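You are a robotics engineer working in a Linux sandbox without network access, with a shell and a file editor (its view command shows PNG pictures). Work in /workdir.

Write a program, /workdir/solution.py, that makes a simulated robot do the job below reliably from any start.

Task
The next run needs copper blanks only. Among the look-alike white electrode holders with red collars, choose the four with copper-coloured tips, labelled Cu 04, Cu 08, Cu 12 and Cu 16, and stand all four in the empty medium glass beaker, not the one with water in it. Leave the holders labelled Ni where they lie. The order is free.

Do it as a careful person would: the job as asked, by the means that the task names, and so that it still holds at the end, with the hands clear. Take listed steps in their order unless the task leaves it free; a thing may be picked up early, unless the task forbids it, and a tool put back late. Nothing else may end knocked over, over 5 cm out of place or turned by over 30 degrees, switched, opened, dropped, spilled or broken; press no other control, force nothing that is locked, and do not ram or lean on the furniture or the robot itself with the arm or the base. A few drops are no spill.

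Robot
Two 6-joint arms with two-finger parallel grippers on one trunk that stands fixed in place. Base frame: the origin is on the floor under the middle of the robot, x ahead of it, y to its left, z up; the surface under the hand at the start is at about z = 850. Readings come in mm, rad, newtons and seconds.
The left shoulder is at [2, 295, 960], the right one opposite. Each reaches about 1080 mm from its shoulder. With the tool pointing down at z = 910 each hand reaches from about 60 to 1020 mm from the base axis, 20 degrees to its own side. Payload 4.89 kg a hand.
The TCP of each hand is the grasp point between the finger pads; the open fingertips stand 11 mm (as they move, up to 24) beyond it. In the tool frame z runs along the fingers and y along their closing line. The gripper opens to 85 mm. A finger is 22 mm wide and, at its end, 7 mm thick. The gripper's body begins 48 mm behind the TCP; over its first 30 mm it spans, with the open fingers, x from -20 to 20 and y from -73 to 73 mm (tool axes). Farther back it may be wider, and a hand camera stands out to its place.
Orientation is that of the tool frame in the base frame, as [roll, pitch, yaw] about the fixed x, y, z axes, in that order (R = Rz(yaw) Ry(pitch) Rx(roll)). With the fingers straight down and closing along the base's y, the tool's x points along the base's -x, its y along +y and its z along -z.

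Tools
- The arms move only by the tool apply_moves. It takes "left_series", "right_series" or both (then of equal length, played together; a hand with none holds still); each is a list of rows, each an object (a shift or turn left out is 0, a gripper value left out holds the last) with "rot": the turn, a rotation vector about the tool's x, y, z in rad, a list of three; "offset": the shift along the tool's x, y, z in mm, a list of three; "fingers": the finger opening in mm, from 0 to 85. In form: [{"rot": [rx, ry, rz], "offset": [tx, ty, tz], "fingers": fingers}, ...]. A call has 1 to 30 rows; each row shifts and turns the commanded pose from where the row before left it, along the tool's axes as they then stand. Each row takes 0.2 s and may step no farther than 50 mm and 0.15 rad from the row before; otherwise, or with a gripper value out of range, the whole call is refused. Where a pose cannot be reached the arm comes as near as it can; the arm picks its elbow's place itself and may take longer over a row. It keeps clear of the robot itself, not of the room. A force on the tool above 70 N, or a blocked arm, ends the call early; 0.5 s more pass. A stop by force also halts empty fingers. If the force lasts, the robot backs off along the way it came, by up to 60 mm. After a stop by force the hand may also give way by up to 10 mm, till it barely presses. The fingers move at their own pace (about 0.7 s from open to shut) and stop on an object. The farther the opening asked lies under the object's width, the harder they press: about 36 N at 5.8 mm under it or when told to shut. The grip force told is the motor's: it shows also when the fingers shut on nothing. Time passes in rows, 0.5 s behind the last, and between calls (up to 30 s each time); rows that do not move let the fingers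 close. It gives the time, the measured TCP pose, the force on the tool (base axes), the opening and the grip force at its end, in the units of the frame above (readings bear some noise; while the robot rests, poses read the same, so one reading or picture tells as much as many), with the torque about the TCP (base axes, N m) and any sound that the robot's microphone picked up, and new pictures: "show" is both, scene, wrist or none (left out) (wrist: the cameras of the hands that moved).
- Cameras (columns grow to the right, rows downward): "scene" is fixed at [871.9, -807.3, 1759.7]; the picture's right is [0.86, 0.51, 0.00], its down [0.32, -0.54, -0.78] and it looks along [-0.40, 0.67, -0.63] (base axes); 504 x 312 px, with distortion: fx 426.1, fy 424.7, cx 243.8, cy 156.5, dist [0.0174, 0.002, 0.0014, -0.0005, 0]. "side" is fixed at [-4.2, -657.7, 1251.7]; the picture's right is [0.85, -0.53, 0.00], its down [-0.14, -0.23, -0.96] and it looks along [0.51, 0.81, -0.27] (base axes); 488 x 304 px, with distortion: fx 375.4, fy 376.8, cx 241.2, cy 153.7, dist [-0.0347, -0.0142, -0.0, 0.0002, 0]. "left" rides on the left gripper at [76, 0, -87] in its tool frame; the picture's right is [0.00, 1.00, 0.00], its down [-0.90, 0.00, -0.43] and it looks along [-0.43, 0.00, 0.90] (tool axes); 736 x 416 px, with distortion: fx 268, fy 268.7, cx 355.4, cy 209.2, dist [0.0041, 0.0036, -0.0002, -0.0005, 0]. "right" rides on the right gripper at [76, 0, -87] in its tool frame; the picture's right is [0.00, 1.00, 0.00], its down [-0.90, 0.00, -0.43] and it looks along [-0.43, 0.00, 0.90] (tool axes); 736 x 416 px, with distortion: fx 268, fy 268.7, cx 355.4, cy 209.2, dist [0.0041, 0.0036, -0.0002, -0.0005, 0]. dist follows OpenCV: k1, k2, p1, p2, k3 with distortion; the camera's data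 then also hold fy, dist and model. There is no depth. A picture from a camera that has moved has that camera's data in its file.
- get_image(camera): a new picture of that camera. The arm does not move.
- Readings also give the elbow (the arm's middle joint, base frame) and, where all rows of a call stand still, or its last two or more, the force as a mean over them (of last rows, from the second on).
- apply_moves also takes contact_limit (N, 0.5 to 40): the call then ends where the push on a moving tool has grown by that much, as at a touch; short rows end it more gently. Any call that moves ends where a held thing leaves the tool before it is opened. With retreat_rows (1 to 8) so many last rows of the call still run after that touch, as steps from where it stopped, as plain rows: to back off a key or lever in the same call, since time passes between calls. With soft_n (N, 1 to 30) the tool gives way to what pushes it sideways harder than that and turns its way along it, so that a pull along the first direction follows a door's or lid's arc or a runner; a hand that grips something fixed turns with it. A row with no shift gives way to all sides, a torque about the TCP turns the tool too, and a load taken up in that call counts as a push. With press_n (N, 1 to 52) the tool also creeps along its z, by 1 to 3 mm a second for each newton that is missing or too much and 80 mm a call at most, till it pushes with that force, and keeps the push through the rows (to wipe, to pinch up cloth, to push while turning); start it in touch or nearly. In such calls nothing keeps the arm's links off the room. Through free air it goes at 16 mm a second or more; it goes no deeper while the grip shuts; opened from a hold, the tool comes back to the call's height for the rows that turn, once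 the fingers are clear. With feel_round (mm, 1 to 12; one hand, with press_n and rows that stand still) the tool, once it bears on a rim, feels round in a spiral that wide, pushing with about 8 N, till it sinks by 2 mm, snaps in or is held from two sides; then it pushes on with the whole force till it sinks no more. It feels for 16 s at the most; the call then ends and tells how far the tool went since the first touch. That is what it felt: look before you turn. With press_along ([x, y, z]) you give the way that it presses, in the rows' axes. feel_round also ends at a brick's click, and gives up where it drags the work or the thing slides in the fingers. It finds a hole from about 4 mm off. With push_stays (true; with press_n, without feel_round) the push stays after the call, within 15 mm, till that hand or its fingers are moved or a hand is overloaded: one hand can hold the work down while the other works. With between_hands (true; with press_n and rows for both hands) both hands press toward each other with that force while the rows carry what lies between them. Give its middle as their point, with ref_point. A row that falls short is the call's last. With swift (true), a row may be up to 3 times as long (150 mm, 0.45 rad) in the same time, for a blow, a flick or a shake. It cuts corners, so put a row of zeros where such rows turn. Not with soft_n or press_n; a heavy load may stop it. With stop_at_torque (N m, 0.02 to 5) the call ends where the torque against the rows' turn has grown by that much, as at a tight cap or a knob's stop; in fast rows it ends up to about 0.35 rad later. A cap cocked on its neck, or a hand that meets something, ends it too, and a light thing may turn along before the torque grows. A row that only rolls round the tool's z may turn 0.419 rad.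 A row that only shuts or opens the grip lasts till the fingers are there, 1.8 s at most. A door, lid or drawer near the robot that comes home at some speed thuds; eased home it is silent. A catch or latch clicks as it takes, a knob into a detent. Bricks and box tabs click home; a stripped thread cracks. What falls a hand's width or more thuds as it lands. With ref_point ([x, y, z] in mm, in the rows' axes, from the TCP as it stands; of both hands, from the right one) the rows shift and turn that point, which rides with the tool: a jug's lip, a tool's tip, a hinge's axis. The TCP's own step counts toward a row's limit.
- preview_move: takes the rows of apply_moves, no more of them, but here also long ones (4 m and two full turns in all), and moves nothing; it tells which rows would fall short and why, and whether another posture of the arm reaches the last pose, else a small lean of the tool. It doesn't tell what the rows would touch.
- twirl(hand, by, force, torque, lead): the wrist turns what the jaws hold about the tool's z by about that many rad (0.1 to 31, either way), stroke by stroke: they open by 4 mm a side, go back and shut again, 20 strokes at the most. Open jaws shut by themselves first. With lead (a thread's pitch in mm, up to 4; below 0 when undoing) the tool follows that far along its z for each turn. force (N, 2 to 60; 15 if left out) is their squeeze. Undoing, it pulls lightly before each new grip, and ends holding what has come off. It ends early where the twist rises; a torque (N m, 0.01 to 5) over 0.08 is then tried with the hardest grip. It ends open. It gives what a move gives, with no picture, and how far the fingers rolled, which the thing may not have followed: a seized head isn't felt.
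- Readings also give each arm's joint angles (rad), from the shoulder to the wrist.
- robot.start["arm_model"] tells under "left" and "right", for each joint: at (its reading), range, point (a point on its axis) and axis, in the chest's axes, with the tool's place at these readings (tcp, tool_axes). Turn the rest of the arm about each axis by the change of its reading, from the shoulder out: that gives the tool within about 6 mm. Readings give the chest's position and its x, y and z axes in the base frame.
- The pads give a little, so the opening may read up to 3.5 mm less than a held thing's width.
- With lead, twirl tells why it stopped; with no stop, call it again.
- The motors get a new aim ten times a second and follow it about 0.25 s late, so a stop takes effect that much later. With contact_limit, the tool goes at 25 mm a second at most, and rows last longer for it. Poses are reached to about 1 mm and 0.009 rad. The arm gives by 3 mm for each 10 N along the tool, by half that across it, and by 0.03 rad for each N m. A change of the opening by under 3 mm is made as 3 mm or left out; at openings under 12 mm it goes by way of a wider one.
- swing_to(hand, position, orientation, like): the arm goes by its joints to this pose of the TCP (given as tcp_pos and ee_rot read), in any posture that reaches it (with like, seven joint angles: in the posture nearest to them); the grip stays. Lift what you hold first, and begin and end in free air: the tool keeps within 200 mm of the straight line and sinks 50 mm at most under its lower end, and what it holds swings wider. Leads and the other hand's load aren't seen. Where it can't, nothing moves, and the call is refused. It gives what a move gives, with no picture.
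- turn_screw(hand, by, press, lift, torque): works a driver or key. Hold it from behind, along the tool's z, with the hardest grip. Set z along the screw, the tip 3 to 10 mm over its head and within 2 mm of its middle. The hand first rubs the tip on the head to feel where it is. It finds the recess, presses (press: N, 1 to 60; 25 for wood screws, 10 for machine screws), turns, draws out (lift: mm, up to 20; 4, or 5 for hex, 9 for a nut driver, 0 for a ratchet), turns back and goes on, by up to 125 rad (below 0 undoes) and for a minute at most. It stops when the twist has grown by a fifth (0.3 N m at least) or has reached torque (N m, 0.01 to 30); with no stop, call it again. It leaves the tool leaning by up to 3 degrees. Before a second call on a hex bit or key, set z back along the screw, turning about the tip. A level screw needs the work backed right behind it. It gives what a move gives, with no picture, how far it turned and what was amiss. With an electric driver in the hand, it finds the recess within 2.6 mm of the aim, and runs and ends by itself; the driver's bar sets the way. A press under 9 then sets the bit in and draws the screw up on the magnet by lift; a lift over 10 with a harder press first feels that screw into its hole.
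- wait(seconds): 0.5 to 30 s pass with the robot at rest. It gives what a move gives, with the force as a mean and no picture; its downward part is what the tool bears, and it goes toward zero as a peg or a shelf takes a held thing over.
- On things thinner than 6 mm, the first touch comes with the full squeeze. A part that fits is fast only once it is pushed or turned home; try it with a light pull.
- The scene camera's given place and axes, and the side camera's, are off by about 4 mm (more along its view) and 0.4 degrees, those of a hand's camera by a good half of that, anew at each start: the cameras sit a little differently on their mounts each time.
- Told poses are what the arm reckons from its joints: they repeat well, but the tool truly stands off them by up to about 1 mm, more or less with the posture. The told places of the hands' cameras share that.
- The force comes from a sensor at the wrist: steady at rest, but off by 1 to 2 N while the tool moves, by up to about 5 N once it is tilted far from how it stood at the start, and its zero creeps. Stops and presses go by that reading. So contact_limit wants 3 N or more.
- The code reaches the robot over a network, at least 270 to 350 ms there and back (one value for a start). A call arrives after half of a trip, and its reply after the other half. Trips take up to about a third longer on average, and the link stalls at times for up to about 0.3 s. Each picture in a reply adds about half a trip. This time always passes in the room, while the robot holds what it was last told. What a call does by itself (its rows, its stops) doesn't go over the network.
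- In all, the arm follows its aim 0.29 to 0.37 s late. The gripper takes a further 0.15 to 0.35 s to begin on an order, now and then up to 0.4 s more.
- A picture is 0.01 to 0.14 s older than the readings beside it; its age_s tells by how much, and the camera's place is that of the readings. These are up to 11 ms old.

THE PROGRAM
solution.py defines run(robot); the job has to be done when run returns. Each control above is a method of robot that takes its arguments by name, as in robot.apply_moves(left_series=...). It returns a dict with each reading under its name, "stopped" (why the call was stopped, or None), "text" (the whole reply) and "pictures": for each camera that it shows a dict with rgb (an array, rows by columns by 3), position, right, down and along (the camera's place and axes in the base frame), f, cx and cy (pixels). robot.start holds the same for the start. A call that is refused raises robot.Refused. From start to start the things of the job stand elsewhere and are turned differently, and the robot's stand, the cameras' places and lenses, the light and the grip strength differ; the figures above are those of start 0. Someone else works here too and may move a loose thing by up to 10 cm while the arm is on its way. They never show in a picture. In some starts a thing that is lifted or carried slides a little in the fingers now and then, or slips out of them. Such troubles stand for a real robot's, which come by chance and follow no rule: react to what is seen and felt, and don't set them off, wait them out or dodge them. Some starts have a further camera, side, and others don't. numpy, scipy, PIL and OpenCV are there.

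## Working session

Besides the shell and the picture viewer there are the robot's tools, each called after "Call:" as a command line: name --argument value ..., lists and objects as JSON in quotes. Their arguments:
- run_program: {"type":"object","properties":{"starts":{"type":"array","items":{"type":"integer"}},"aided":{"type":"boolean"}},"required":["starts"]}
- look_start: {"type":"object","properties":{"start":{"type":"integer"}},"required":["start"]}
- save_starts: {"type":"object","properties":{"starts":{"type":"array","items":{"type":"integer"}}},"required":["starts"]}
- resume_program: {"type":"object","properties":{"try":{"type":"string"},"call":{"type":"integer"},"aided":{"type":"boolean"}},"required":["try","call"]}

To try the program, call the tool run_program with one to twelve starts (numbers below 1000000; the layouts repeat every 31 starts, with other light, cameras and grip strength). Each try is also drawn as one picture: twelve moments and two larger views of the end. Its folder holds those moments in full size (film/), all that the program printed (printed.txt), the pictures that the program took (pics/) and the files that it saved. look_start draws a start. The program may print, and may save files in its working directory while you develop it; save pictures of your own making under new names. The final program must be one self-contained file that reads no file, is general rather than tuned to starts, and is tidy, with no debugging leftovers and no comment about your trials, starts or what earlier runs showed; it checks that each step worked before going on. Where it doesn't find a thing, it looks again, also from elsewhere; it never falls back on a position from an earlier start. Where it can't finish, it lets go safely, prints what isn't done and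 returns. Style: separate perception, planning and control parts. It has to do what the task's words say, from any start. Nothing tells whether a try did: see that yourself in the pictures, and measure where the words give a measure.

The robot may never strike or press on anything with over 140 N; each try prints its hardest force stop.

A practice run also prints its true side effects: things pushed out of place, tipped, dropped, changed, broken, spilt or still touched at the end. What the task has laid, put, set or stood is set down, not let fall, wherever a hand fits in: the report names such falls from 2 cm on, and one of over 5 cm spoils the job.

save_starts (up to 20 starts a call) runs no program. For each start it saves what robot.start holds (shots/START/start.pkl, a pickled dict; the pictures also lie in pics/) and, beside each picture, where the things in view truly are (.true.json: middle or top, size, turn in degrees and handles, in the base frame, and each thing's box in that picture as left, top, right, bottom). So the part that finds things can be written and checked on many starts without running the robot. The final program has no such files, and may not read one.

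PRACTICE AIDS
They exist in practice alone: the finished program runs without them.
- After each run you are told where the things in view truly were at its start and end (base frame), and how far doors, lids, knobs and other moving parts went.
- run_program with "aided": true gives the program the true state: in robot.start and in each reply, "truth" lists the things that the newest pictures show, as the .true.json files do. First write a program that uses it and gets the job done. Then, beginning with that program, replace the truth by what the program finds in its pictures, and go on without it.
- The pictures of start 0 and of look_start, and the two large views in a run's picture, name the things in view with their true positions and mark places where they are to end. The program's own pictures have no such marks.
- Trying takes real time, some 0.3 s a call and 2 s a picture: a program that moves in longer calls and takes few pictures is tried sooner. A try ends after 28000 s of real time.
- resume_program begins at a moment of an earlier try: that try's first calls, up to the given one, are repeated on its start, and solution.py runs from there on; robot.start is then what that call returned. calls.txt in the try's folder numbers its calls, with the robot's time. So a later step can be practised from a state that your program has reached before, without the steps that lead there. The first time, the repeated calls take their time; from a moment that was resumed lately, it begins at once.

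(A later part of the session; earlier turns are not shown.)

```bash
cd /workdir && cat src/g_grasp.py src/m_control.py
```

```text
# ------------------------------------------------------------------------------------------------
# Planning: picking up, handing over and setting down
# ------------------------------------------------------------------------------------------------

TAKE_STATION = -26.0                # the fingertips that take a collar end on reach this far
TAKE_ASIDE = -4.0                   # the collar's place between them, along the tool's x
TAKE_OPENING = 36.0
OFFER_Z = TABLE_Z + 185.0
LET_GO = 6.0                        # by this much the fingers open to let go


@dataclass(eq=False)
class Grasp:
    hand: str
    flip: float                     # 1 has the camera on the collar's side, -1 on the tip's
    tilt: float                     # degrees by which the hand leans toward the tip
    station: float
    opening: float

    def pose(self, holder):
        """The fingers across the holder, as deep as the table lets them go."""
        level = unit(np.cross(UP, holder.axis))
        z = turn(level, self.tilt) @ -UP
        tipward = np.cross(z, level)
        aside = -7.0 * np.clip(self.tilt / 30.0, -1, 1)
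        point = holder.at(self.station) + aside * tipward
        room = (point[2] - TABLE_Z - 1.0 - FINGER_WIDTH / 2 * abs(tipward[2])) / -z[2]
        return Pose(point - (FINGER_REACH - min(room, 13.5)) * z, frame(z, -self.flip * tipward))


def is_end_on(held):
    return held.axis[2] > 0.9


def can_be_taken(held):
    """Whether a second hand can reach the collar of a holder that is held like this."""
    if not np.cos(np.radians(131)) < held.axis[2] < np.cos(np.radians(64)):
        return False
    points = hand_outline(10) - held.middle
    stations, radii = points @ held.axis, np.linalg.norm(np.cross(points, held.axis), axis=1)
    profile = gripper_profile(TAKE_OPENING)
    needed = np.interp(stations - TAKE_STATION + FINGER_REACH, profile[:, 0], profile[:, 1])
    return bool(np.all((stations > TAKE_STATION + 3) | (radii > needed + 10)))


def serving_reach(hand, beaker):
    """The reach that a hand has to spare with a holder hanging over the beaker."""
    pose = downward(at_height(beaker.middle, CLEAR_Z + 115.0))
    return spare_reach(hand, pose) - 45.0 if within_reach(hand, pose) else -1.0


def prop_clearance(points, holder):
    """How far points keep from whatever bears the raised half of a sloping holder."""
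    if abs(holder.axis[2]) < 0.17:
        return np.inf
    rising = np.sign(holder.axis[2]) * holder.axis
    from_edge = points - (holder.middle + 15.0 * rising)
    return float(np.maximum(-from_edge @ unit(flat(rising)), from_edge[:, 2]).min())


def plan_grasp(holder, beaker, neighbours, failed, at_hand=None):
    """The best way to pick a holder up, or None. One that allows a hand-over is preferred."""
    best, least = None, np.inf
    for hand, *shape in product(SIDE, (1, -1), (0, 10, -10, 20, -20, 35, -35, 50, -50),
                                (0.0, -3.0, 7.0, 15.0, -12.0, 33.0, COLLAR), (30.0, 22.0)):
        grasp = Grasp(hand, *shape)
        pose = grasp.pose(holder)
        serving = serving_reach(OTHER[hand], beaker)
        direct = serving > 0 and can_be_taken(pose.relative(holder))
        cost = (abs(grasp.tilt) / 10 + abs(grasp.station) / 8 + 1.5 * (grasp.flip < 0)
                + 2.0 * (grasp.opening < 30) + 1.0 * (hand != at_hand)
                - SIDE[hand] * holder.middle[1] / 400
                + (max(70 - serving, 0) / 40 if direct else 9.0)
                + 6.0 * sum(np.linalg.norm(pose.position - other) < 7 for other in failed))
        if cost >= least:
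            continue
        outline = np.vstack([hand_outline(grasp.opening),
                             pose.relative(holder).at([PIN_END, TIP_END])])
        if not (within_reach(hand, pose) and within_reach(hand, overhead(pose, outline))):
            continue
        points = arm_outline(hand, pose, grasp.opening)
        to_beaker = beaker_clearance(points, beaker)
        bulk = points[np.linalg.norm(points - pose.position, axis=1) > 60]
        if to_beaker < 2 or bulk[:, 2].min() < TABLE_Z + 30:
            continue
        to_others = min((other.distance(points).min() for other in neighbours), default=np.inf)
        cost += (0.8 * max(12 - to_beaker, 0) + 2.0 * max(10 - to_others, 0)
                 + 1.5 * np.clip(5 - prop_clearance(points, holder), 0, 12))
        if cost < least:
            best, least = grasp, cost
    return best


def free_spot(beaker, holders, clutter):
    """A bare place on the table that both hands reach."""
    spots = np.array(list(product(range(350, 441, 15), range(-150, 151, 15), [TABLE_Z])), float)
    things = np.vstack([clutter] + [holder.at(np.linspace(PIN_END, TIP_END, 5))
                                    for holder in holders])
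    room = np.linalg.norm(flat(spots - beaker.middle), axis=1) - 75.0
    if len(things):
        room = np.minimum(room, np.linalg.norm(flat(spots[:, None] - things), axis=2).min(1))
    off_middle = np.linalg.norm(spots[:, :2] - [390.0, 0.0], axis=1)
    return spots[np.argmax(np.minimum(room, 90.0) - 0.2 * off_middle)]


def offering_pose(hand, held, spot):
    """The hand and the holder as the two arms of a V, with the collar toward the other hand."""
    local = frame(UP + held.axis, held.axis - UP)
    axes = frame(-UP, np.array([0.0, SIDE[hand], 0.0])) @ local.T
    return Pose(at_height(spot, OFFER_Z) - axes @ held.middle, axes)


def taking_pose(holder):
    axes = frame(holder.axis, -AHEAD)
    return Pose(holder.at(TAKE_STATION - FINGER_REACH) - TAKE_ASIDE * axes[:, 0], axes)


def laying_pose(hand, held, spot, beaker):
    """A pose in which the holder touches the table at the spot, as level as the hand allows."""
    angle = np.degrees(np.arctan2(held.axis[0], held.axis[2]))
    if is_end_on(held):
        lean = turn(AHEAD, -60.0 * SIDE[hand]) @ DOWN
    else:
        lean = DOWN @ turn([0, 1, 0], np.sign(angle) * 88.0 - angle)
    options = []
    for yaw in range(-180, 180, 30):
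        pose = Pose(np.zeros(3), turn(UP, yaw) @ lean)
        holder = pose.carry(held)
        lowest = min(pose.place(hand_outline(10))[:, 2].min(), holder.at(TIP_END)[2],
                     holder.at(COLLAR)[2] - COLLAR_RADIUS)
        pose = pose.shifted(spot - at_height(holder.middle, lowest))
        if within_reach(hand, pose):
            room = beaker_clearance(arm_outline(hand, pose, 30.0), beaker)
            options.append((min(room, 30.0) - abs(yaw) / 30, pose))
    return max(options, key=lambda option: option[0])[1] if options else None


def standing_room(pose, held, beaker, shifts):
    """For level shifts of a pose: the gap that the holder and the fingers keep from the beaker's
    wall and from the holders in it."""
    holder = pose.carry(held)
    half = np.array([FINGER_WIDTH / 2, COLLAR_RADIUS + FINGER_THICKNESS + LET_GO / 6])
    corners = pose.place(np.array([(*(half * ways), FINGER_REACH)
                                   for ways in product((-1, 1), repeat=2)]))
    parts = np.vstack([corners, holder.at([COLLAR, BODY_END, TIP_END])])
    radii = np.array([0.0] * 4 + [COLLAR_RADIUS, BODY_RADIUS + 0.5, 5.0])
    from_middle = np.linalg.norm(flat(parts + shifts[:, None] - beaker.middle), axis=2)
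    room = (BORE_RADIUS - radii - from_middle).min(1)
    stations = np.array([-59, -50, -40, -34, -28, -15, 0, 15, 30, 45, 57], float)
    widths = np.interp(stations, [-50, -40, -28, -15, 45, 57], [1, 7.5, 7.5, 5, 5.5, 3])
    for other in beaker.holders:
        points = other.at(stations) - shifts[:, None]
        to_body = holder.distance(points, PIN_END - 20) - BODY_RADIUS - 0.5
        local = (points - pose.position) @ pose.axes
        beyond = np.concatenate([np.abs(local[..., :2]) - half, local[..., 2:] - FINGER_REACH], -1)
        to_fingers = np.linalg.norm(np.maximum(beyond, 0), axis=-1) + np.minimum(beyond.max(-1), 0)
        room = np.minimum(room, (np.minimum(to_body, to_fingers) - widths).min(1))
    return room


def plan_standing(hand, held, beaker, blocked):
    """The pose that sets the holder's tip on a free part of the beaker's floor, or None.

    The holder leans a little toward the wall, so that it comes to rest there and leaves the
    middle to the next ones. `blocked` are places, from the rim's middle, where one met something.
    """
    spots = level_grid([0, 0], 24.0, 1.5, 0.0).reshape(-1, 3)
    spots = spots[np.linalg.norm(spots, axis=1) < BORE_RADIUS - COLLAR_RADIUS]
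    collars = [flat(other.at(COLLAR) - beaker.middle) for other in beaker.holders]
    apart = np.min([np.linalg.norm(spots - collar, axis=1) for collar in collars]
                   + [np.full(len(spots), 50.0)], axis=0)
    shunned = sum(np.exp(-np.sum((spots - place) ** 2, axis=1) / 150.0) for place in blocked)
    care = 0.15 if len(beaker.holders) < WANTED - 1 else 0.02
    upright = frame(held.axis, AHEAD).T
    best, most = None, -np.inf
    for yaw, lean, sway in product(range(-180, 180, 10), (-10, -5, 5, 10), (0, -7, 7)):
        pose = Pose(np.zeros(3), turn(UP, yaw) @ turn([0, 1, 0], lean) @ turn(AHEAD, sway)
                    @ DOWN @ upright)
        collar, tip = pose.carry(held).at([COLLAR, TIP_END])
        pose = pose.shifted(at_height(beaker.middle - collar, FLOOR_Z - tip[2]))
        room = standing_room(pose, held, beaker, spots)
        outward = (spots + flat(tip - collar)) @ unit(flat(collar - tip))
        merit = (np.minimum(room, 2.5) + 0.3 * np.minimum(room, 7.0) + care * outward
                 + care * apart - 5.0 * shunned - abs(sway) / 20 - abs(yaw) / 400)
        if merit.max() > most:
            pose = pose.shifted(spots[merit.argmax()])
            if within_reach(hand, pose) and within_reach(hand, entry_pose(pose, held)):
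                best, most = pose, merit.max()
    return best


def entry_pose(pose, held):
    """A standing pose drawn back along the holder till its tip is clear of everything."""
    axis = pose.axes @ held.axis
    return pose.shifted(axis * (CLEAR_Z - FLOOR_Z) / axis[2])


# ------------------------------------------------------------------------------------------------
# Control: the arms
# ------------------------------------------------------------------------------------------------

class Setback(Exception):
    """A step did not work."""


class Arm:
    """One arm with its gripper and camera."""

    def __init__(self, robot, hand):
        self.robot, self.hand = robot, hand
        self.reading = robot.start
        self.aim = self.pose
        self.mount = np.zeros(6)
        self.held = None            # the holder in the fingers, in the tool frame

    @property
    def pose(self):
        return Pose(np.array(self.reading[self.hand + "_tcp_pos"], float),
                    Rotation.from_euler("xyz", self.reading[self.hand + "_ee_rot"]).as_matrix())

    @property
    def opening(self):
        return self.reading[self.hand + "_grip_width"]

    @property
    def outline(self):
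        points = hand_outline(round(min(max(self.opening, 0.0), OPEN)))
        if self.held is None:
            return points
        return np.vstack([points, self.held.at(np.linspace(PIN_END, TIP_END, 9))])

    def look(self):
        picture = self.robot.get_image(camera=self.hand)["pictures"][self.hand]
        return View({**picture, "opening": self.opening, "holding": self.held is not None},
                    self.mount)

    def look_from(self, poses):
        if not poses:
            raise Setback(f"the {self.hand} hand reaches no place to look from")
        views = []
        for pose in poses:
            self.travel(pose, OPEN if self.held is None else None)
            views.append(self.look())
        return views

    def play(self, rows, **options):
        self.reading = self.robot.apply_moves(**{self.hand + "_series": rows}, **options)
        return self.reading["stopped"]

    def grips_holder(self):
        return 2 * BODY_RADIUS - 4.5 < self.opening < 2 * COLLAR_RADIUS + 2

    def grip(self, holder):
        """Shut the fingers on a holder, given in the tool frame. True if they have it."""
        self.play([{"fingers": 0.0}, {}])
        if self.grips_holder():
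            self.held = Holder(holder.middle * [1, 0, 1], unit(holder.axis * [1, 0, 1]))
        return self.held is not None

    def let_go(self, by):
        self.held = None
        goal = min(self.opening + by, OPEN)
        for _ in range(3):
            self.play([{"fingers": goal}, {}])
            if self.opening > goal - 2.5:
                return
        raise Setback(f"the {self.hand} fingers did not open")

    def refresh(self):
        self.reading = self.robot.wait(seconds=0.5)
        if not self.grips_holder():
            self.held = None

    def check_grip(self):
        self.refresh()
        if self.held is None:
            raise Setback(f"the holder slipped out of the {self.hand} hand")

    def measure_held(self, views, along, aside, swing):
        """See how the holder sits; it can slide and swing only in the plane of the pads."""
        self.check_grip()
        holder, _ = fit_holder(views, self.pose.carry(self.held), (along, 0.5, aside),
                               (0.01, swing), self.pose.axes[:, 1],
                               COLLAR if is_end_on(self.held) else 0.0)
        self.held = self.pose.relative(holder)

    def drive(self, goal, stride, fingers=None, **options):
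        """Go straight toward a pose. Returns why the arm stopped early, or None."""
        poses = [self.aim] + way_between(self.hand, self.aim, goal, stride)
        rows = [{"offset": ((b.position - a.position) @ a.axes).tolist(),
                 "rot": Rotation.from_matrix(a.axes.T @ b.axes).as_rotvec().tolist()}
                for a, b in zip(poses, poses[1:])]
        if fingers is not None:
            rows[0]["fingers"] = fingers
        stopped = None
        while rows and not stopped:
            stopped, rows = self.play(rows[:30], **options), rows[30:]
        miss = self.pose.position - goal.position
        skew = Rotation.from_matrix(self.pose.axes @ goal.axes.T).as_rotvec()
        if not stopped and (np.linalg.norm(miss) > 5 or np.linalg.norm(skew) > 0.05):
            stopped = "the pose was not reached"
        # Rows count from the commanded pose, which the readings tell only with some scatter.
        trust = 1.0 if stopped else 0.3
        self.aim = Pose(goal.position + trust * miss,
                        Rotation.from_rotvec(trust * skew).as_matrix() @ goal.axes)
        return stopped

    def move(self, goal, stride=40.0, fingers=None):
        """Go straight to a pose through free air."""
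        stopped = self.drive(goal, stride, fingers)
        if stopped:
            raise Setback(f"the {self.hand} hand stopped on its way: {stopped}")

    def feel(self, goal, stride):
        """Go slowly toward a pose. True if the hand touched something and stopped."""
        return bool(self.drive(goal, stride, contact_limit=3.5))

    def travel(self, goal, fingers=None):
        """Go to a pose by a way that leads over everything near the work."""
        lowest = min((self.outline @ pose.axes[2]).min()
                     for pose in [self.aim] + way_between(self.hand, self.aim, goal, 200.0))
        height = CLEAR_Z - lowest
        stride = 40.0 if self.held is None else 30.0
        if self.aim.position[2] < height - 5:
            self.move(Pose(at_height(self.aim.position, height), self.aim.axes), stride)
        if goal.position[2] < height - 5:
            self.move(Pose(at_height(goal.position, height), goal.axes), stride, fingers)
        self.move(goal, stride, fingers)

    def park(self):
        rest = rest_pose(self.hand)
        if np.linalg.norm(self.aim.position - rest.position) > 5:
            self.travel(rest, OPEN if self.held is None else None)

    def withdraw(self):
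        """Draw the empty hand back from whatever it is at."""
        if self.aim.position[2] < rest_pose(self.hand).position[2] - 50:
            self.play([{"fingers": max(self.opening, 22.0)}])
            self.drive(self.aim.backed(45.0), 15.0)
```

```bash
cd /workdir && cat src/n_job.py; cat dev/debug.py dev/mk.sh dev/build.sh dev/util.py dev/brief.py
```

```text
# ------------------------------------------------------------------------------------------------
# Control: the job
# ------------------------------------------------------------------------------------------------

# Poses of the left hand for a survey (x, y, z, yaw). The first five also calibrate its camera.
SURVEY = [(380, 300, 1150, 0), (400, 220, 1040, -75), (430, 160, 1040, 0), (400, 140, 1040, 75),
          (400, 40, 1130, 0), (600, 20, 1110, 0), (620, 160, 1110, 0), (540, 300, 1150, 0)]
SURVEY_SHIFTS = [(0, 0, 0, 0), (-60, -15, 10, 12), (-25, 25, 30, -14)]
BENCH = np.array([500.0, 0.0, TABLE_Z])
RIM_LIKENESS = 0.28
MAYBE_COPPER, COPPER = 2.5, 6.0     # tints, as seen from afar and from near
SETBACKS = 16


class Job:
    """What is known of the bench, and the steps that get the holders into the beaker."""

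    def __init__(self, robot):
        self.arms = {hand: Arm(robot, hand) for hand in SIDE}
        self.beaker = None
        self.lying = {}             # the holders on the bench, with their tints
        self.clutter = np.empty((0, 3))
        self.passed_over = []       # holders that a close look showed to be nickel
        self.failed_grasps = []
        self.blocked = []
        self.surveys = self.stood = self.mishaps = 0

    # Looking

    def survey(self):
        """Look over the bench with both hands, from other places than the last time."""
        shift = SURVEY_SHIFTS[self.surveys % len(SURVEY_SHIFTS)]
        self.surveys += 1
        views = []
        for hand, arm in self.arms.items():
            self.arms[OTHER[hand]].park()
            pictures = []
            for x, y, z, yaw in np.add(SURVEY, shift):
                arm.travel(downward([x, SIDE[hand] * y, z], SIDE[hand] * yaw), OPEN)
                pictures.append(arm.look().picture)
            mount = fit_mount(pictures[:5], (420.0, SIDE[hand] * 170.0))
            if mount is not None:
                arm.mount = mount
            views += [View(picture, arm.mount) for picture in pictures]
        self.lying = {holder: copper_tint(views, holder)
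                      for holder in find_holders(views, BENCH, 600.0)}
        self.clutter = red_things(views, [400.0, 0.0], 240.0)
        if not self.note_beaker(views, BENCH, 450.0):
            self.lying = {}
            raise Setback("the empty beaker was not found")
        views.sort(key=lambda view: level_distance(view.origin, self.beaker.middle))
        above = [view for view in views if view.sees(self.beaker.middle)][:4]
        self.beaker.holders = standing_holders(above, self.beaker.middle)

    def note_beaker(self, views, middle, half):
        """Take up the beaker's place, if the views show it within a square."""
        rims = find_rims(views, middle, half)
        if not rims or rims[0][1] < RIM_LIKENESS:
            return False
        self.beaker = Beaker(rims[0][0], self.beaker.holders if self.beaker else [])
        return True

    def look_into_beaker(self, arm):
        """Find the beaker, also if it has been moved, and see what stands in it."""
        height = overhead(downward(BENCH), arm.outline).position[2] + 5.0
        for spread, rise in ((60.0, 0.0), (60.0, 0.0), (110.0, 40.0), (60.0, 0.0)):
            before = self.beaker.middle
            views = arm.look_from(viewpoints(arm.hand, before, max(height, 1060.0) + rise, spread))
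            if (self.note_beaker(views, before, 130.0)
                    and level_distance(before, self.beaker.middle) < 15
                    and shows_rim(views[-1], self.beaker.middle)):
                self.beaker.holders = standing_holders(views, self.beaker.middle)
                return
        raise Setback("the beaker is not where it was")

    def candidates(self):
        """The lying holders that may be copper ones, the likeliest first."""
        return sorted((holder for holder, tint in self.lying.items() if tint > MAYBE_COPPER
                       and all(holder.apart(other) > 10 for other in self.passed_over)),
                      key=lambda holder: -self.lying[holder])

    def choose_grasp(self, holder, at_hand=None):
        neighbours = [other for other in self.lying if other.apart(holder) > 12]
        return plan_grasp(holder, self.beaker, neighbours, self.failed_grasps, at_hand)

    def inspect(self, arm, guess):
        """Look at a holder from both sides. Returns its pose and the views."""
        heading = np.degrees(np.arctan2(guess.axis[1], guess.axis[0]))
        self.arms[OTHER[arm.hand]].park()
        views = arm.look_from(viewpoints(arm.hand, guess.middle, CLEAR_Z + 20.0, 130.0,
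                                         (heading + 90.0) % 180.0 - 90.0))
        self.note_beaker(views, guess.middle, 170.0)
        found = find_holders(views, guess.at(COLLAR), 20.0)
        holder = min(found, key=guess.apart, default=None)
        if holder is None or holder.apart(guess) > 25:
            raise Setback("a holder is not where it was")
        return holder, views

    # Handling

    def pick(self, guess):
        """Pick a holder up by its body, if a close look shows a copper tip."""
        del self.lying[guess]
        grasp = self.choose_grasp(guess)
        arm = self.arms[grasp.hand if grasp else "left" if guess.middle[1] > 0 else "right"]
        holder, views = self.inspect(arm, guess)
        if copper_tint(views, holder) < COPPER:
            self.passed_over.append(holder)
            return
        grasp = self.choose_grasp(holder, arm.hand)
        if grasp is None:
            raise Setback("a copper holder lies where no hand gets at it")
        arm = self.arms[grasp.hand]
        self.arms[OTHER[arm.hand]].park()
        pose = grasp.pose(holder)
        arm.travel(overhead(pose, hand_outline(grasp.opening)), grasp.opening)
        if arm.feel(pose.shifted(30.0 * UP), 5.0):
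            self.failed_grasps.append(pose.position)
            raise Setback("the hand met something on its way down")
        holder, contrasts = fit_holder([arm.look()], holder, (2.5, 2.5, 0.7), (0.04, 0.01))
        if not is_holder(contrasts):
            raise Setback("the holder is no longer under the hand")
        pose = grasp.pose(holder)
        self.failed_grasps.append(pose.position)
        if arm.feel(pose.shifted(16.0 * UP), 5.0) or arm.feel(pose, 2.0):
            if arm.pose.relative(holder).distance(FINGER_REACH * UP) > 30 or \
                    arm.pose.position[2] > pose.position[2] + holder.middle[2] - TABLE_Z - 2:
                raise Setback("the fingers met something beside the holder")
            arm.move(arm.pose.shifted(0.5 * UP))
        if not arm.grip(arm.pose.relative(holder)):
            raise Setback("the fingers did not get the holder")
        arm.move(arm.aim.shifted(25.0 * UP), 8.0)
        arm.move(overhead(arm.aim, arm.outline), 25.0)
        arm.check_grip()
        self.failed_grasps.pop()

    def hand_over(self, giver):
        """The other hand takes the holder by its collar, end on."""
        taker = self.arms[OTHER[giver.hand]]
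        spot = free_spot(self.beaker, self.lying, self.clutter)
        giver.travel(offering_pose(giver.hand, giver.held, spot))
        giver.check_grip()
        taker.travel(taking_pose(giver.pose.carry(giver.held)).backed(70.0), TAKE_OPENING)
        giver.measure_held([giver.look(), taker.look()], along=6.0, aside=4.0, swing=0.12)
        if not can_be_taken(giver.held):
            raise Setback("the holder has slid too far to be handed over")
        holder = giver.pose.carry(giver.held)
        pose = taking_pose(holder)
        taker.move(pose.backed(45.0), 15.0)
        if taker.feel(pose, 5.0):
            raise Setback("the second hand met something before the collar")
        if not taker.grip(taker.pose.relative(holder)):
            raise Setback("the second hand did not get the collar")
        giver.let_go(20.0)
        giver.move(giver.aim.backed(60.0), 20.0)
        taker.measure_held([giver.look(), taker.look()], along=4.0, aside=3.0, swing=0.06)
        giver.park()

    def stand(self, arm):
        """Lower the holder into the beaker till it touches the floor, and let go."""
        self.arms[OTHER[arm.hand]].park()
        self.look_into_beaker(arm)
        arm.measure_held([arm.look()], along=4.0, aside=0.3, swing=0.04)
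        pose = plan_standing(arm.hand, arm.held, self.beaker, self.blocked)
        if pose is None:
            raise Setback("the hand does not reach into the beaker")
        axis = pose.axes @ arm.held.axis
        entry = entry_pose(pose, arm.held)
        arm.travel(entry)
        arm.check_grip()
        if not shows_rim(arm.look(), self.beaker.middle):
            raise Setback("the beaker is no longer under the hand")
        if not arm.feel(pose.shifted(-20.0 * axis), 4.0):
            arm.feel(pose.shifted(5.0 * axis), 1.0)
        short = (pose.position - arm.pose.position) @ axis
        if short > 6.0 + 4.0 * len(self.blocked):
            self.blocked.append(flat(pose.carry(arm.held).at(COLLAR) - self.beaker.middle))
            arm.move(entry, 15.0)
            raise Setback("the holder met something on its way into the beaker")
        arm.let_go(LET_GO)
        arm.move(arm.aim.backed(45.0), 8.0)
        self.stood, self.blocked = self.stood + 1, []
        count = len(self.beaker.holders)
        self.look_into_beaker(arm)
        if len(self.beaker.holders) <= count:
            raise Setback("the holder does not show in the beaker")

    def lay_down(self, arm):
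        """Lay the holder on a bare part of the table."""
        self.arms[OTHER[arm.hand]].park()
        spot = free_spot(self.beaker, self.lying, self.clutter)
        pose = laying_pose(arm.hand, arm.held, spot, self.beaker)
        if pose is None:
            raise Setback("there is no place to lay the holder down")
        arm.travel(overhead(pose, arm.outline))
        arm.check_grip()
        if arm.feel(pose.shifted(20.0 * UP), 5.0):
            self.clutter = np.vstack([self.clutter, spot])
            raise Setback("the hand met something over the table")
        if arm.feel(pose.shifted(-3.0 * UP), 1.5):
            arm.move(arm.pose.shifted(0.5 * UP))
        holder = arm.pose.carry(arm.held)
        arm.let_go(2 * LET_GO)
        arm.move(arm.aim.backed(30.0), 10.0)
        self.lying[Holder(at_height(holder.middle, TABLE_Z + 6.0), unit(flat(holder.axis)))] = np.inf

    # The order of the steps

    def step(self):
        """Do what comes next. Returns True once the job is done."""
        for arm in self.arms.values():
            if arm.held is None:
                continue
            if self.mishaps >= 4:
                self.lay_down(arm)
            elif is_end_on(arm.held):
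                self.stand(arm)
            elif can_be_taken(arm.held) and serving_reach(OTHER[arm.hand], self.beaker) > 0:
                self.hand_over(arm)
            else:
                self.lay_down(arm)
            self.mishaps = 0
            return False
        candidates = self.candidates()
        if self.count() >= WANTED and (self.stood >= WANTED or not candidates):
            return True
        if candidates:
            self.pick(candidates[0])
            return False
        self.survey()
        if self.count() < WANTED and not self.candidates():
            self.passed_over = []
            raise Setback("no further copper holder was found")
        return False

    def count(self):
        return len(self.beaker.holders) if self.beaker else 0

    def recover(self):
        """After a setback: get the empty hands clear, and forget what may have changed."""
        for arm in self.arms.values():
            arm.refresh()
        for arm in self.arms.values():
            if arm.held is None:
                arm.withdraw()
        if any(arm.held is not None for arm in self.arms.values()):
            self.mishaps += 1
        else:
            self.lying, self.mishaps, self.blocked = {}, 0, []

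    def work(self):
        """Returns True if the job got done."""
        for _ in range(SETBACKS):
            try:
                while not self.step():
                    pass
                return True
            except Setback as setback:
                print(f"Setback: {setback}.")
                self.recover()
        return False

    def finish(self):
        """Lay down what is still held, and take the hands away."""
        for arm in sorted(self.arms.values(), key=lambda arm: arm.held is None):
            try:
                if arm.held is not None:
                    self.lay_down(arm)
                arm.park()
            except Setback as setback:
                print(f"Setback: {setback}.")


def run(robot):
    job = Job(robot)
    done = job.work()
    job.finish()
    if done:
        print(f"Done: {WANTED} copper holders stand in the beaker.")
    else:
        print(f"Not done: only {job.count()} of {WANTED} copper holders were seen in the beaker.")


# ---- development logging ----
import pickle, builtins, time as _t
np.set_printoptions(suppress=True, precision=2, linewidth=200)
LOG = open('log.txt', 'w', buffering=1); N = [0]; TAG = ['x']
def log(*a): builtins.print(*a, file=LOG)
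def print(*a): builtins.print(*a); log('PRINT', *a)
def _f(x):
    if isinstance(x, Holder): return f'H({x.middle.round(1)} {x.axis.round(3)})'
    if isinstance(x, Pose): return f'P({x.position.round(1)} z{x.axes[:,2].round(2)} x{x.axes[:,0].round(2)})'
    if isinstance(x, Arm): return x.hand
    if isinstance(x, (View, Job)): return ''
    if isinstance(x, (list, tuple)): return '[' + ' '.join(_f(y) for y in x[:8]) + ']'
    if isinstance(x, float): return f'{x:.2f}'
    return str(x)
def _wrap(name, args=False):
    f = globals()[name]
    def g(*a, **k):
        t = _t.time(); r = f(*a, **k)
        if TAG[0] != 'survey' or name not in ('copper_tint', 'fit_rim'): log('  ', name, _f(a) if args else '', '->', _f(r), f'{_t.time()-t:.1f}s')
        return r
    globals()[name] = g
for n in ('fit_mount', 'find_rims', 'standing_holders', 'plan_grasp', 'plan_standing', 'copper_tint', 'free_spot', 'find_holders'): _wrap(n)
_sr = shows_rim
def shows_rim(view, middle):
    f, l = fit_rim([view], middle); r = _sr(view, middle); log('   shows_rim', f - middle, round(l, 2), r); return r
_ps = plan_standing
def plan_standing(hand, held, beaker, blocked):
    p = _ps(hand, held, beaker, blocked)
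    if p is not None: log('   room', standing_room(p, held, beaker, np.zeros((1, 3))), 'collar/tip', (p.carry(held).at([COLLAR, TIP_END]) - beaker.middle)[:, :2].ravel(), 'others', [(h.at([COLLAR, TIP_END]) - beaker.middle)[:, :2].ravel().round() for h in beaker.holders])
    return p
def _wrapm(cls, name, tag=False):
    f = getattr(cls, name)
    def g(self, *a, **k):
        if tag: TAG[0] = name
        log(name.upper(), _f(a), 't', max(x.reading['time'] for x in self.arms.values()))
        r = f(self, *a, **k)
        if name == 'survey': log('   lying', [(h.middle.round().astype(int).tolist(), round(t, 1)) for h, t in self.lying.items()])
        return r
    setattr(cls, name, g)
for n in ('survey', 'pick', 'hand_over', 'stand', 'lay_down', 'recover', 'finish'): _wrapm(Job, n, True)
_look = Arm.look
def look(self):
    v = _look(self); N[0] += 1
    p = dict(v.picture); p['png'] = cv2.imencode('.png', p.pop('rgb'))[1]
    pickle.dump({**p, 'cam': self.hand, 'mount': self.mount, 'pose': (self.pose.position, self.pose.axes), 'held': self.held and (self.held.middle, self.held.axis), 'truth': self.robot.last_truth}, open(f'p_{N[0]:03d}_{TAG[0]}.pkl', 'wb'))
    if TAG[0] != 'survey':
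        log('   pic', N[0], self.hand, self.pose.position)
        if self.robot.last_truth: log('      T', [(t['name'][0], t['centre'], t.get('tilt')) for t in self.robot.last_truth if t['name'] == 'medium beaker' or (t['name'] == 'electrode holder' and t['centre'][2] > 885 and t['centre'][0] < 800)])
    return v
Arm.look = look
_mh = Arm.measure_held
def measure_held(self, *a, **k):
    b = self.held; r = _mh(self, *a, **k); log('   held', self.hand, _f(b), '->', _f(self.held), 'world', self.pose.carry(self.held).middle, 'w', self.opening); return r
Arm.measure_held = measure_held
_feel = Arm.feel
def feel(self, goal, *a, **k):
    r = _feel(self, goal, *a, **k); log('   feel', self.hand, goal.position, r, 'miss', self.pose.position - goal.position, 'F', self.reading[self.hand + '_force'], 'w', self.opening); return r
Arm.feel = feel
class Spy:
    def __init__(s, r): s.r = r; s.last_truth = None
    def __getattr__(s, n):
        f = getattr(s.r, n)
        if n not in ('apply_moves', 'get_image', 'wait'): return f
        def g(**k):
            r = f(**k)
            if n == 'get_image': s.last_truth = r.get('truth')
            else:
                for l in r['text'].split('\n'):
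                    if l and not l.startswith(('time:', 'left_', 'right_', 'chest ', 'left joints', 'right joints')) and 'mean' not in l: log('      TEXT', r['time'], l[:200])
                for h in SIDE:
                    rows = k.get(h + '_series')
                    if rows and 'offset' not in rows[0]: log('   fingers', h, rows[0], r[h + '_grip_width'], r[h + '_force'])
            return r
        return g
_run = run
def run(robot):
    _run(Spy(robot))
#!/bin/bash
cd /workdir; dev/build.sh; cat dev/sol.py dev/debug.py "$@" > solution.py
#!/bin/bash
cd /workdir; cat src/[a-y]_*.py > dev/sol.py
import pickle,glob,numpy as np,cv2,time,sys
np.set_printoptions(suppress=True,precision=2,linewidth=200)
from sol import *
def L(f):
    P=pickle.load(open(f,'rb'))
    if 'png' in P: P['rgb']=cv2.imdecode(P.pop('png'),1)
    if 'opening' not in P: P['opening']=P['read'].get(P['cam']+'_grip_width',85)
    P['file']=f
    return P
def pics(d,pat='*'): return [L(f) for f in sorted(glob.glob(f'{d}/p_*_{pat}.pkl'))]
def pv(d,n):
    p=L(glob.glob(f'{d}/p_{n:03d}_*.pkl')[0]); return View(p,p['mount'])
import sys,re,glob
for d in sys.argv[1:]:
    out=[]; L=open(d+'/log.txt').read().split('\n'); b=None; st=None
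    for l in L:
        if re.match(r'(SURVEY|PICK|HAND_OVER|STAND|LAY_DOWN|RECOVER)',l): st=l[:2]; out.append({'SU':'\n  SURVEY','PI':'\n  P','HA':'H','ST':'S','LA':'LAY','RE':'REC'}[st])
        elif l.startswith('PRINT'): out.append('<'+l[6:]+'>')
        elif 'copper_tint' in l: out.append('cu'+l.split()[2])
        elif 'plan_grasp' in l and 'cu' in out[-1]: m=re.findall(r"=('?[-\w.]+)",l); out.append(','.join(x.strip("'")[:4].replace('.0','') for x in m))
        elif 'room' in l: out.append('room'+l.split()[1])
        elif 'standing_holders' in l: out.append('n%d'%l.count('H('))
        elif l.startswith('   feel') and ' True ' in l: out.append('touch%s'%re.search(r'miss \[(.*?)\]',l).group(1).split()[2])
        elif 'TEXT' in l and 'changed by as much' not in l: out.append('{'+l.strip()[5:120]+'}')
        elif 'fit_mount' in l and 'None' in l: out.append('NOMOUNT')
        elif 'shows_rim' in l and 'False' in l: out.append('norim')
        elif l.startswith('   held'):
            a,c=[[float(x) for x in m.split()] for m in re.findall(r'H\(\[(.*?)\]',l)]
            e=[round(y-x) for x,y in zip(a,c)]
            if max(map(abs,e))>=3: out.append('d'+str(e).replace(' ',''))
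        elif "T [('m'" in l or ", ('m'" in l:
            m=re.search(r"\('m', \[(.*?), (.*?), .*?\], (.*?)\)",l); p=(float(m.group(1)),float(m.group(2)))
            if b and abs(p[0]-b[0])+abs(p[1]-b[1])>3: out.append('BEAKER(%d,%d)'%(p[0]-b[0],p[1]-b[1]))
            b=p
    print(d,' '.join(out))
```

```bash
cd /workdir && ls; ls runs; cat dev/t_rim.py dev/bk.py dev/t_plan.py dev/mont.py; nproc; du -sh runs; df -h . | tail -1
```

```text
dev
pics
runs
shots
solution.py
src
start0
view
002_start0
003_start0
004_start1
004_start2
004_start3
004_start4
004_start5
004_start6
004_start7
004_start8
005_start40
005_start41
005_start42
005_start43
005_start44
005_start45
005_start46
005_start48
006_start0
006_start46
007_start102
007_start13
007_start135
007_start17
007_start3
007_start36
007_start45
007_start71
from util import *
import sol
def like(neg,redmask):
    def f(views, middles):
        count=48
        spokes = direction(np.linspace(0, 2 * np.pi, count, endpoint=False))
        circle = middles[..., None, :] + RIM_RADIUS*spokes
        total = seen = 0.0
        for view in views:
            inner, on, outer = (view.sample(view.shade, circle + step * spokes) for step in (-3, 0, 3))
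            clear = view.sees(circle) & (np.maximum(inner, outer) < np.log(190.0))
            if redmask: clear &= np.max([view.sample(view.paint, circle + step * spokes)[...,0] for step in (-3,0,3)],axis=0)<0.3
            line = np.tanh((on - 0.5 * (inner + outer) - 0.4 * np.abs(inner - outer)) / 0.1)
            total = total + (np.maximum(line, neg) * clear).sum(-1)
            seen = seen + clear.sum(-1)
        return total / np.maximum(seen, 0.6 * count * min(len(views), 2))
    return f
F=[like(-.15,0),like(-.15,1),like(-.5,1),like(-1,1)]
R={}
for d in sorted(glob.glob('runs/00[67]_*')):
    fs=sorted(glob.glob(d+'/p_???_*.pkl'))[:90]; P=[L(f) for f in fs]; b=None
    for i,p in enumerate(P[:-1]):
        t=[t for t in p['truth'] if t['name']=='medium beaker']
        if t: b=at_height(t[0]['centre'],RIM_Z)
        q=P[i+1]; tag=p['file'].split('_',3)[-1][:-4]
        if b is None or tag not in('pick','stand') or not q['file'].endswith(tag+'.pkl'): continue
        if abs(p['pose'][0][2]-q['pose'][0][2])>5 or level_distance(p['pose'][0],q['pose'][0])<30 or p['holding']!=q['holding']: continue
        V=[View(x,x['mount']) for x in(p,q)]; mid=(p['pose'][0]+q['pose'][0])/2-[25,0,0]
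        rims=find_rims(V,mid,170)
        for m,l in rims:
            if level_distance(m,b)>8: R.setdefault((tag,'false'),[]).append([f(V,m) for f in F]+[*(m-b)[:2],int(d.split('start')[1]),i+1])
        if level_distance(mid,b)<150:
            m,l=fit_rim(V,b); R.setdefault((tag,'true'),[]).append([f(V,m) for f in F]+[*(b-mid)[:2],int(d.split('start')[1]),i+1])
for k,v in R.items():
    v=np.array(v); print(k,len(v)); print(np.percentile(v[:,:4],[0,10,50] if k[1]=='true' else [90,99,100],axis=0))
    o=np.argsort(v[:,2]); print(v[o[:3]] if k[1]=='true' else v[o[-3:]])
from util import *
ims=[]
for d in sys.argv[1:]:
    row=[]
    P=pics(d,'stand')
    for i,p in enumerate(P):
        t=[t for t in p['truth'] or [] if t['name']=='medium beaker']
        if p['holding'] or not P[i-1]['holding']: continue
        v=View(p,p['mount']); b=at_height(t[0]['centre'],RIM_Z) if t else find_rims([v],p['pose'][0],100)[0][0]
        g=level_grid(b,55,0.45,RIM_Z); im=np.clip(v.sample(v.rgb,g),0,255).astype(np.uint8)[:,:,::-1].copy()
        cv2.putText(im,d.split('start')[1]+' '+p['file'].split('/p_')[1][:3],(3,14),0,.45,(0,255,255)); row.append(im)
    row=(row+[row[0]*0]*5)[:5]; ims.append(np.hstack(row))
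cv2.imwrite('view/a.png',np.vstack(ims))
from util import *
import json
for n in range(20):
    T=json.load(open(glob.glob(f'shots/{n}/**/*scene.true.json',recursive=True)[0]))
    T=T if isinstance(T,list) else T.get('things',T)
    try:
        b=[t for t in T if t['name']=='medium beaker'][0]['centre']
        o=min([np.array(t['centre']) for t in T if t['name']=='electrode holder' and t['centre'][2]<860],key=lambda h:h[1])-np.array([371,-130,856.])
    except Exception as e: print(n,e); continue
    B=Beaker(at_height(b,RIM_Z),[1]); row=[]; t0=time.time()
    for c,p in (((371,-130,856),-2),((431,190,856),-2),((660,100,869),19),((660,-116,870),17)):
        h=Holder(np.array(c)+o,direction(0,np.radians(p))); g=plan_grasp(h,B,[],[])
        row.append(g and '%s f%d t%d s%d o%d %s c%d'%(g.hand[0],g.flip,g.tilt,g.station,g.opening,'' if can_be_taken(g.pose(h).relative(h)) and serving_reach(OTHER[g.hand],B)>0 else 'RELAY',beaker_clearance(arm_outline(g.hand,g.pose(h),g.opening),B)))
    print(n,b[:2],o[:2],row,round(time.time()-t0,1))
B=Beaker(np.array([500,50,RIM_Z])); held=Holder(np.array([-4,0,50.5]),UP)
for k in range(4):
    t0=time.time(); p=plan_standing('left',held,B,[]); h=p.carry(held); c,t=h.at([COLLAR,TIP_END])
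    print(c-B.middle,t-B.middle,p.axes[:,0],standing_room(p,held,B,np.zeros((1,3))),time.time()-t0)
    d=unit(flat(c-t))
    while level_distance(c,B.middle)<25: c=c+0.2*d
    a=unit(t-c); B.holders.append(Holder(t-59*a,a))
import sys,pickle,cv2,numpy as np
def load(f):
    if f.endswith('.pkl'):
        P=pickle.load(open(f,'rb')); return (cv2.imdecode(P['png'],1) if 'png' in P else P['rgb'])[:,:,::-1].copy()
    return cv2.imread(f)
out=sys.argv[1]; cols=int(sys.argv[2]); sc=float(sys.argv[3]); fs=sys.argv[4:]
ims=[cv2.resize(load(f),None,fx=sc,fy=sc,interpolation=cv2.INTER_CUBIC if sc>=1 else cv2.INTER_AREA) for f in fs]
H=max(i.shape[0] for i in ims);W=max(i.shape[1] for i in ims)
M=np.zeros((H*((len(ims)+cols-1)//cols),W*cols,3),np.uint8)
for k,(i,f) in enumerate(zip(ims,fs)):
    cv2.putText(i,f.split('/')[-1],(5,15),0,0.45,(0,255,255),1)
    M[k//cols*H:k//cols*H+i.shape[0],k%cols*W:k%cols*W+i.shape[1]]=i
cv2.imwrite(out,M)
2
1.8G	runs
/dev/vda        252G  3.3G   78G   4% /
```

```bash
cd /workdir && python3 dev/brief.py runs/007_*_71 runs/007_*_102 runs/007_*_36 2>&1 | head -60; ls runs/007_* -d
```

```text
Traceback (most recent call last):
  File "/workdir/dev/brief.py", line 3, in <module>
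    out=[]; L=open(d+'/log.txt').read().split('\n'); b=None; st=None
              ~~~~^^^^^^^^^^^^^^
FileNotFoundError: [Errno 2] No such file or directory: 'runs/007_*_71/log.txt'
runs/007_start102
runs/007_start13
runs/007_start135
runs/007_start17
runs/007_start3
runs/007_start36
runs/007_start45
runs/007_start71
```

```bash
cd /workdir && python3 dev/brief.py runs/007_start71 runs/007_start102 runs/007_start36 runs/007_start135 runs/006_start0 runs/006_start46 2>&1 | head -80
```

```text
runs/007_start71 
  SURVEY n0 
  P cu11.69 righ,1,0,0,30 H S n0 room[6.75] touch5.01 n1 
  P cu16.67 left,1,0,0,30 H d[-1,0,-3] S n1 room[3.52] touch4.33 n2 
  P cu13.33 righ,1,10,0,30 H S n2 room[2.36] touch3.59 BEAKER(2,3) n3 
  P cu16.35 left,1,0,-3,30 H S n3 room[2.01] touch6.56 n4 <Done: 4 copper holders stand in the beaker.>
runs/007_start102 
  SURVEY n0 
  P cu12.77 left,1,0,-3,30 H S n0 room[7.07] touch2.27 n1 
  P cu15.07 righ,1,0,0,30 H S n1 room[2.49] touch3.73 n2 
  P cu13.31 left,1,0,0,30 H S n2 room[3.69] touch4.88 BEAKER(0,4) n3 
  P cu15.60 righ,1,10,0,30 H S n3 room[2.26] touch10.9 <Setback: the holder met something on its way into the beaker.> REC S BEAKER(-13,-5) n3 room[1.13] touch3.23 BEAKER(-7,-1) n4 <Done: 4 copper holders stand in the beaker.>
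runs/007_start36 
  SURVEY n0 
  P cu15.61 righ,1,0,0,30 H S n0 d[-9,-1,2] room[6.56] n1 
  P cu13.70 righ,1,0,-3,30 H S n1 d[-7,0,1] room[2.42] touch0. BEAKER(2,-2) n2 
  P cu13.30 righ,1,0,0,30 H S n2 d[-8,-1,2] room[1.65] BEAKER(1,5) n3 
  P cu6.92 righ,-1,0,-3,30 touch-0.2 H d[3,1,-3] d[1,0,4] S n3 d[-7,0,-2] room[2.65] touch4.99 n4 <Done: 4 copper holders stand in the beaker.>
runs/007_start135 
  SURVEY n0 
  P cu16.73 righ,1,0,0,30 H S n0 room[6.68] touch4.71 n1 
  P cu15.26 righ,1,0,-3,30 LAY touch2.61 
  P cu39.07 left,1,0,0,30 H S n1 room[3.87] touch4.71 n2 
  P cu14.13 left,1,10,0,30 H S n2 room[2.33] touch5.03 n3 
  P cu15.62 left,1,0,0,30 H S n3 room[2.39] touch4.54 n4 <Done: 4 copper holders stand in the beaker.>
runs/006_start0 
  SURVEY n0 
  P cu19.75 righ,1,0,0,30 H S n0 room[6.56] touch8.65 n1 
  P cu13.68 left,1,0,-3,30 H S n1 room[2.49] touch7.81 n2 
  P cu21.18 righ,1,0,-3,30 H S n2 room[1.73] touch7.17 n3 
  P cu16.23 left,1,0,0,30 H S n3 room[1.79] touch7.53 BEAKER(0,-4) n4 <Done: 4 copper holders stand in the beaker.>
runs/006_start46 
  SURVEY n0 
  P cu14.85 righ,1,0,0,30 H S n0 room[7.04] touch4.03 n1 
  P cu14.26 left,1,0,-3,30 H S n1 room[2.97] touch5.83 n2 
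  P cu14.30 righ,1,0,-3,30 LAY touch2.74 
  P cu32.24 righ,1,0,0,30 H d[-2,1,3] S n2 room[1.76] touch3.98 n3 
  P cu12.10 left,1,-20,-34.,30 LAY 
  P cu15.57 righ,1,0,0,30 H S n3 room[4.01] touch3.51 n4 <Done: 4 copper holders stand in the beaker.>
```

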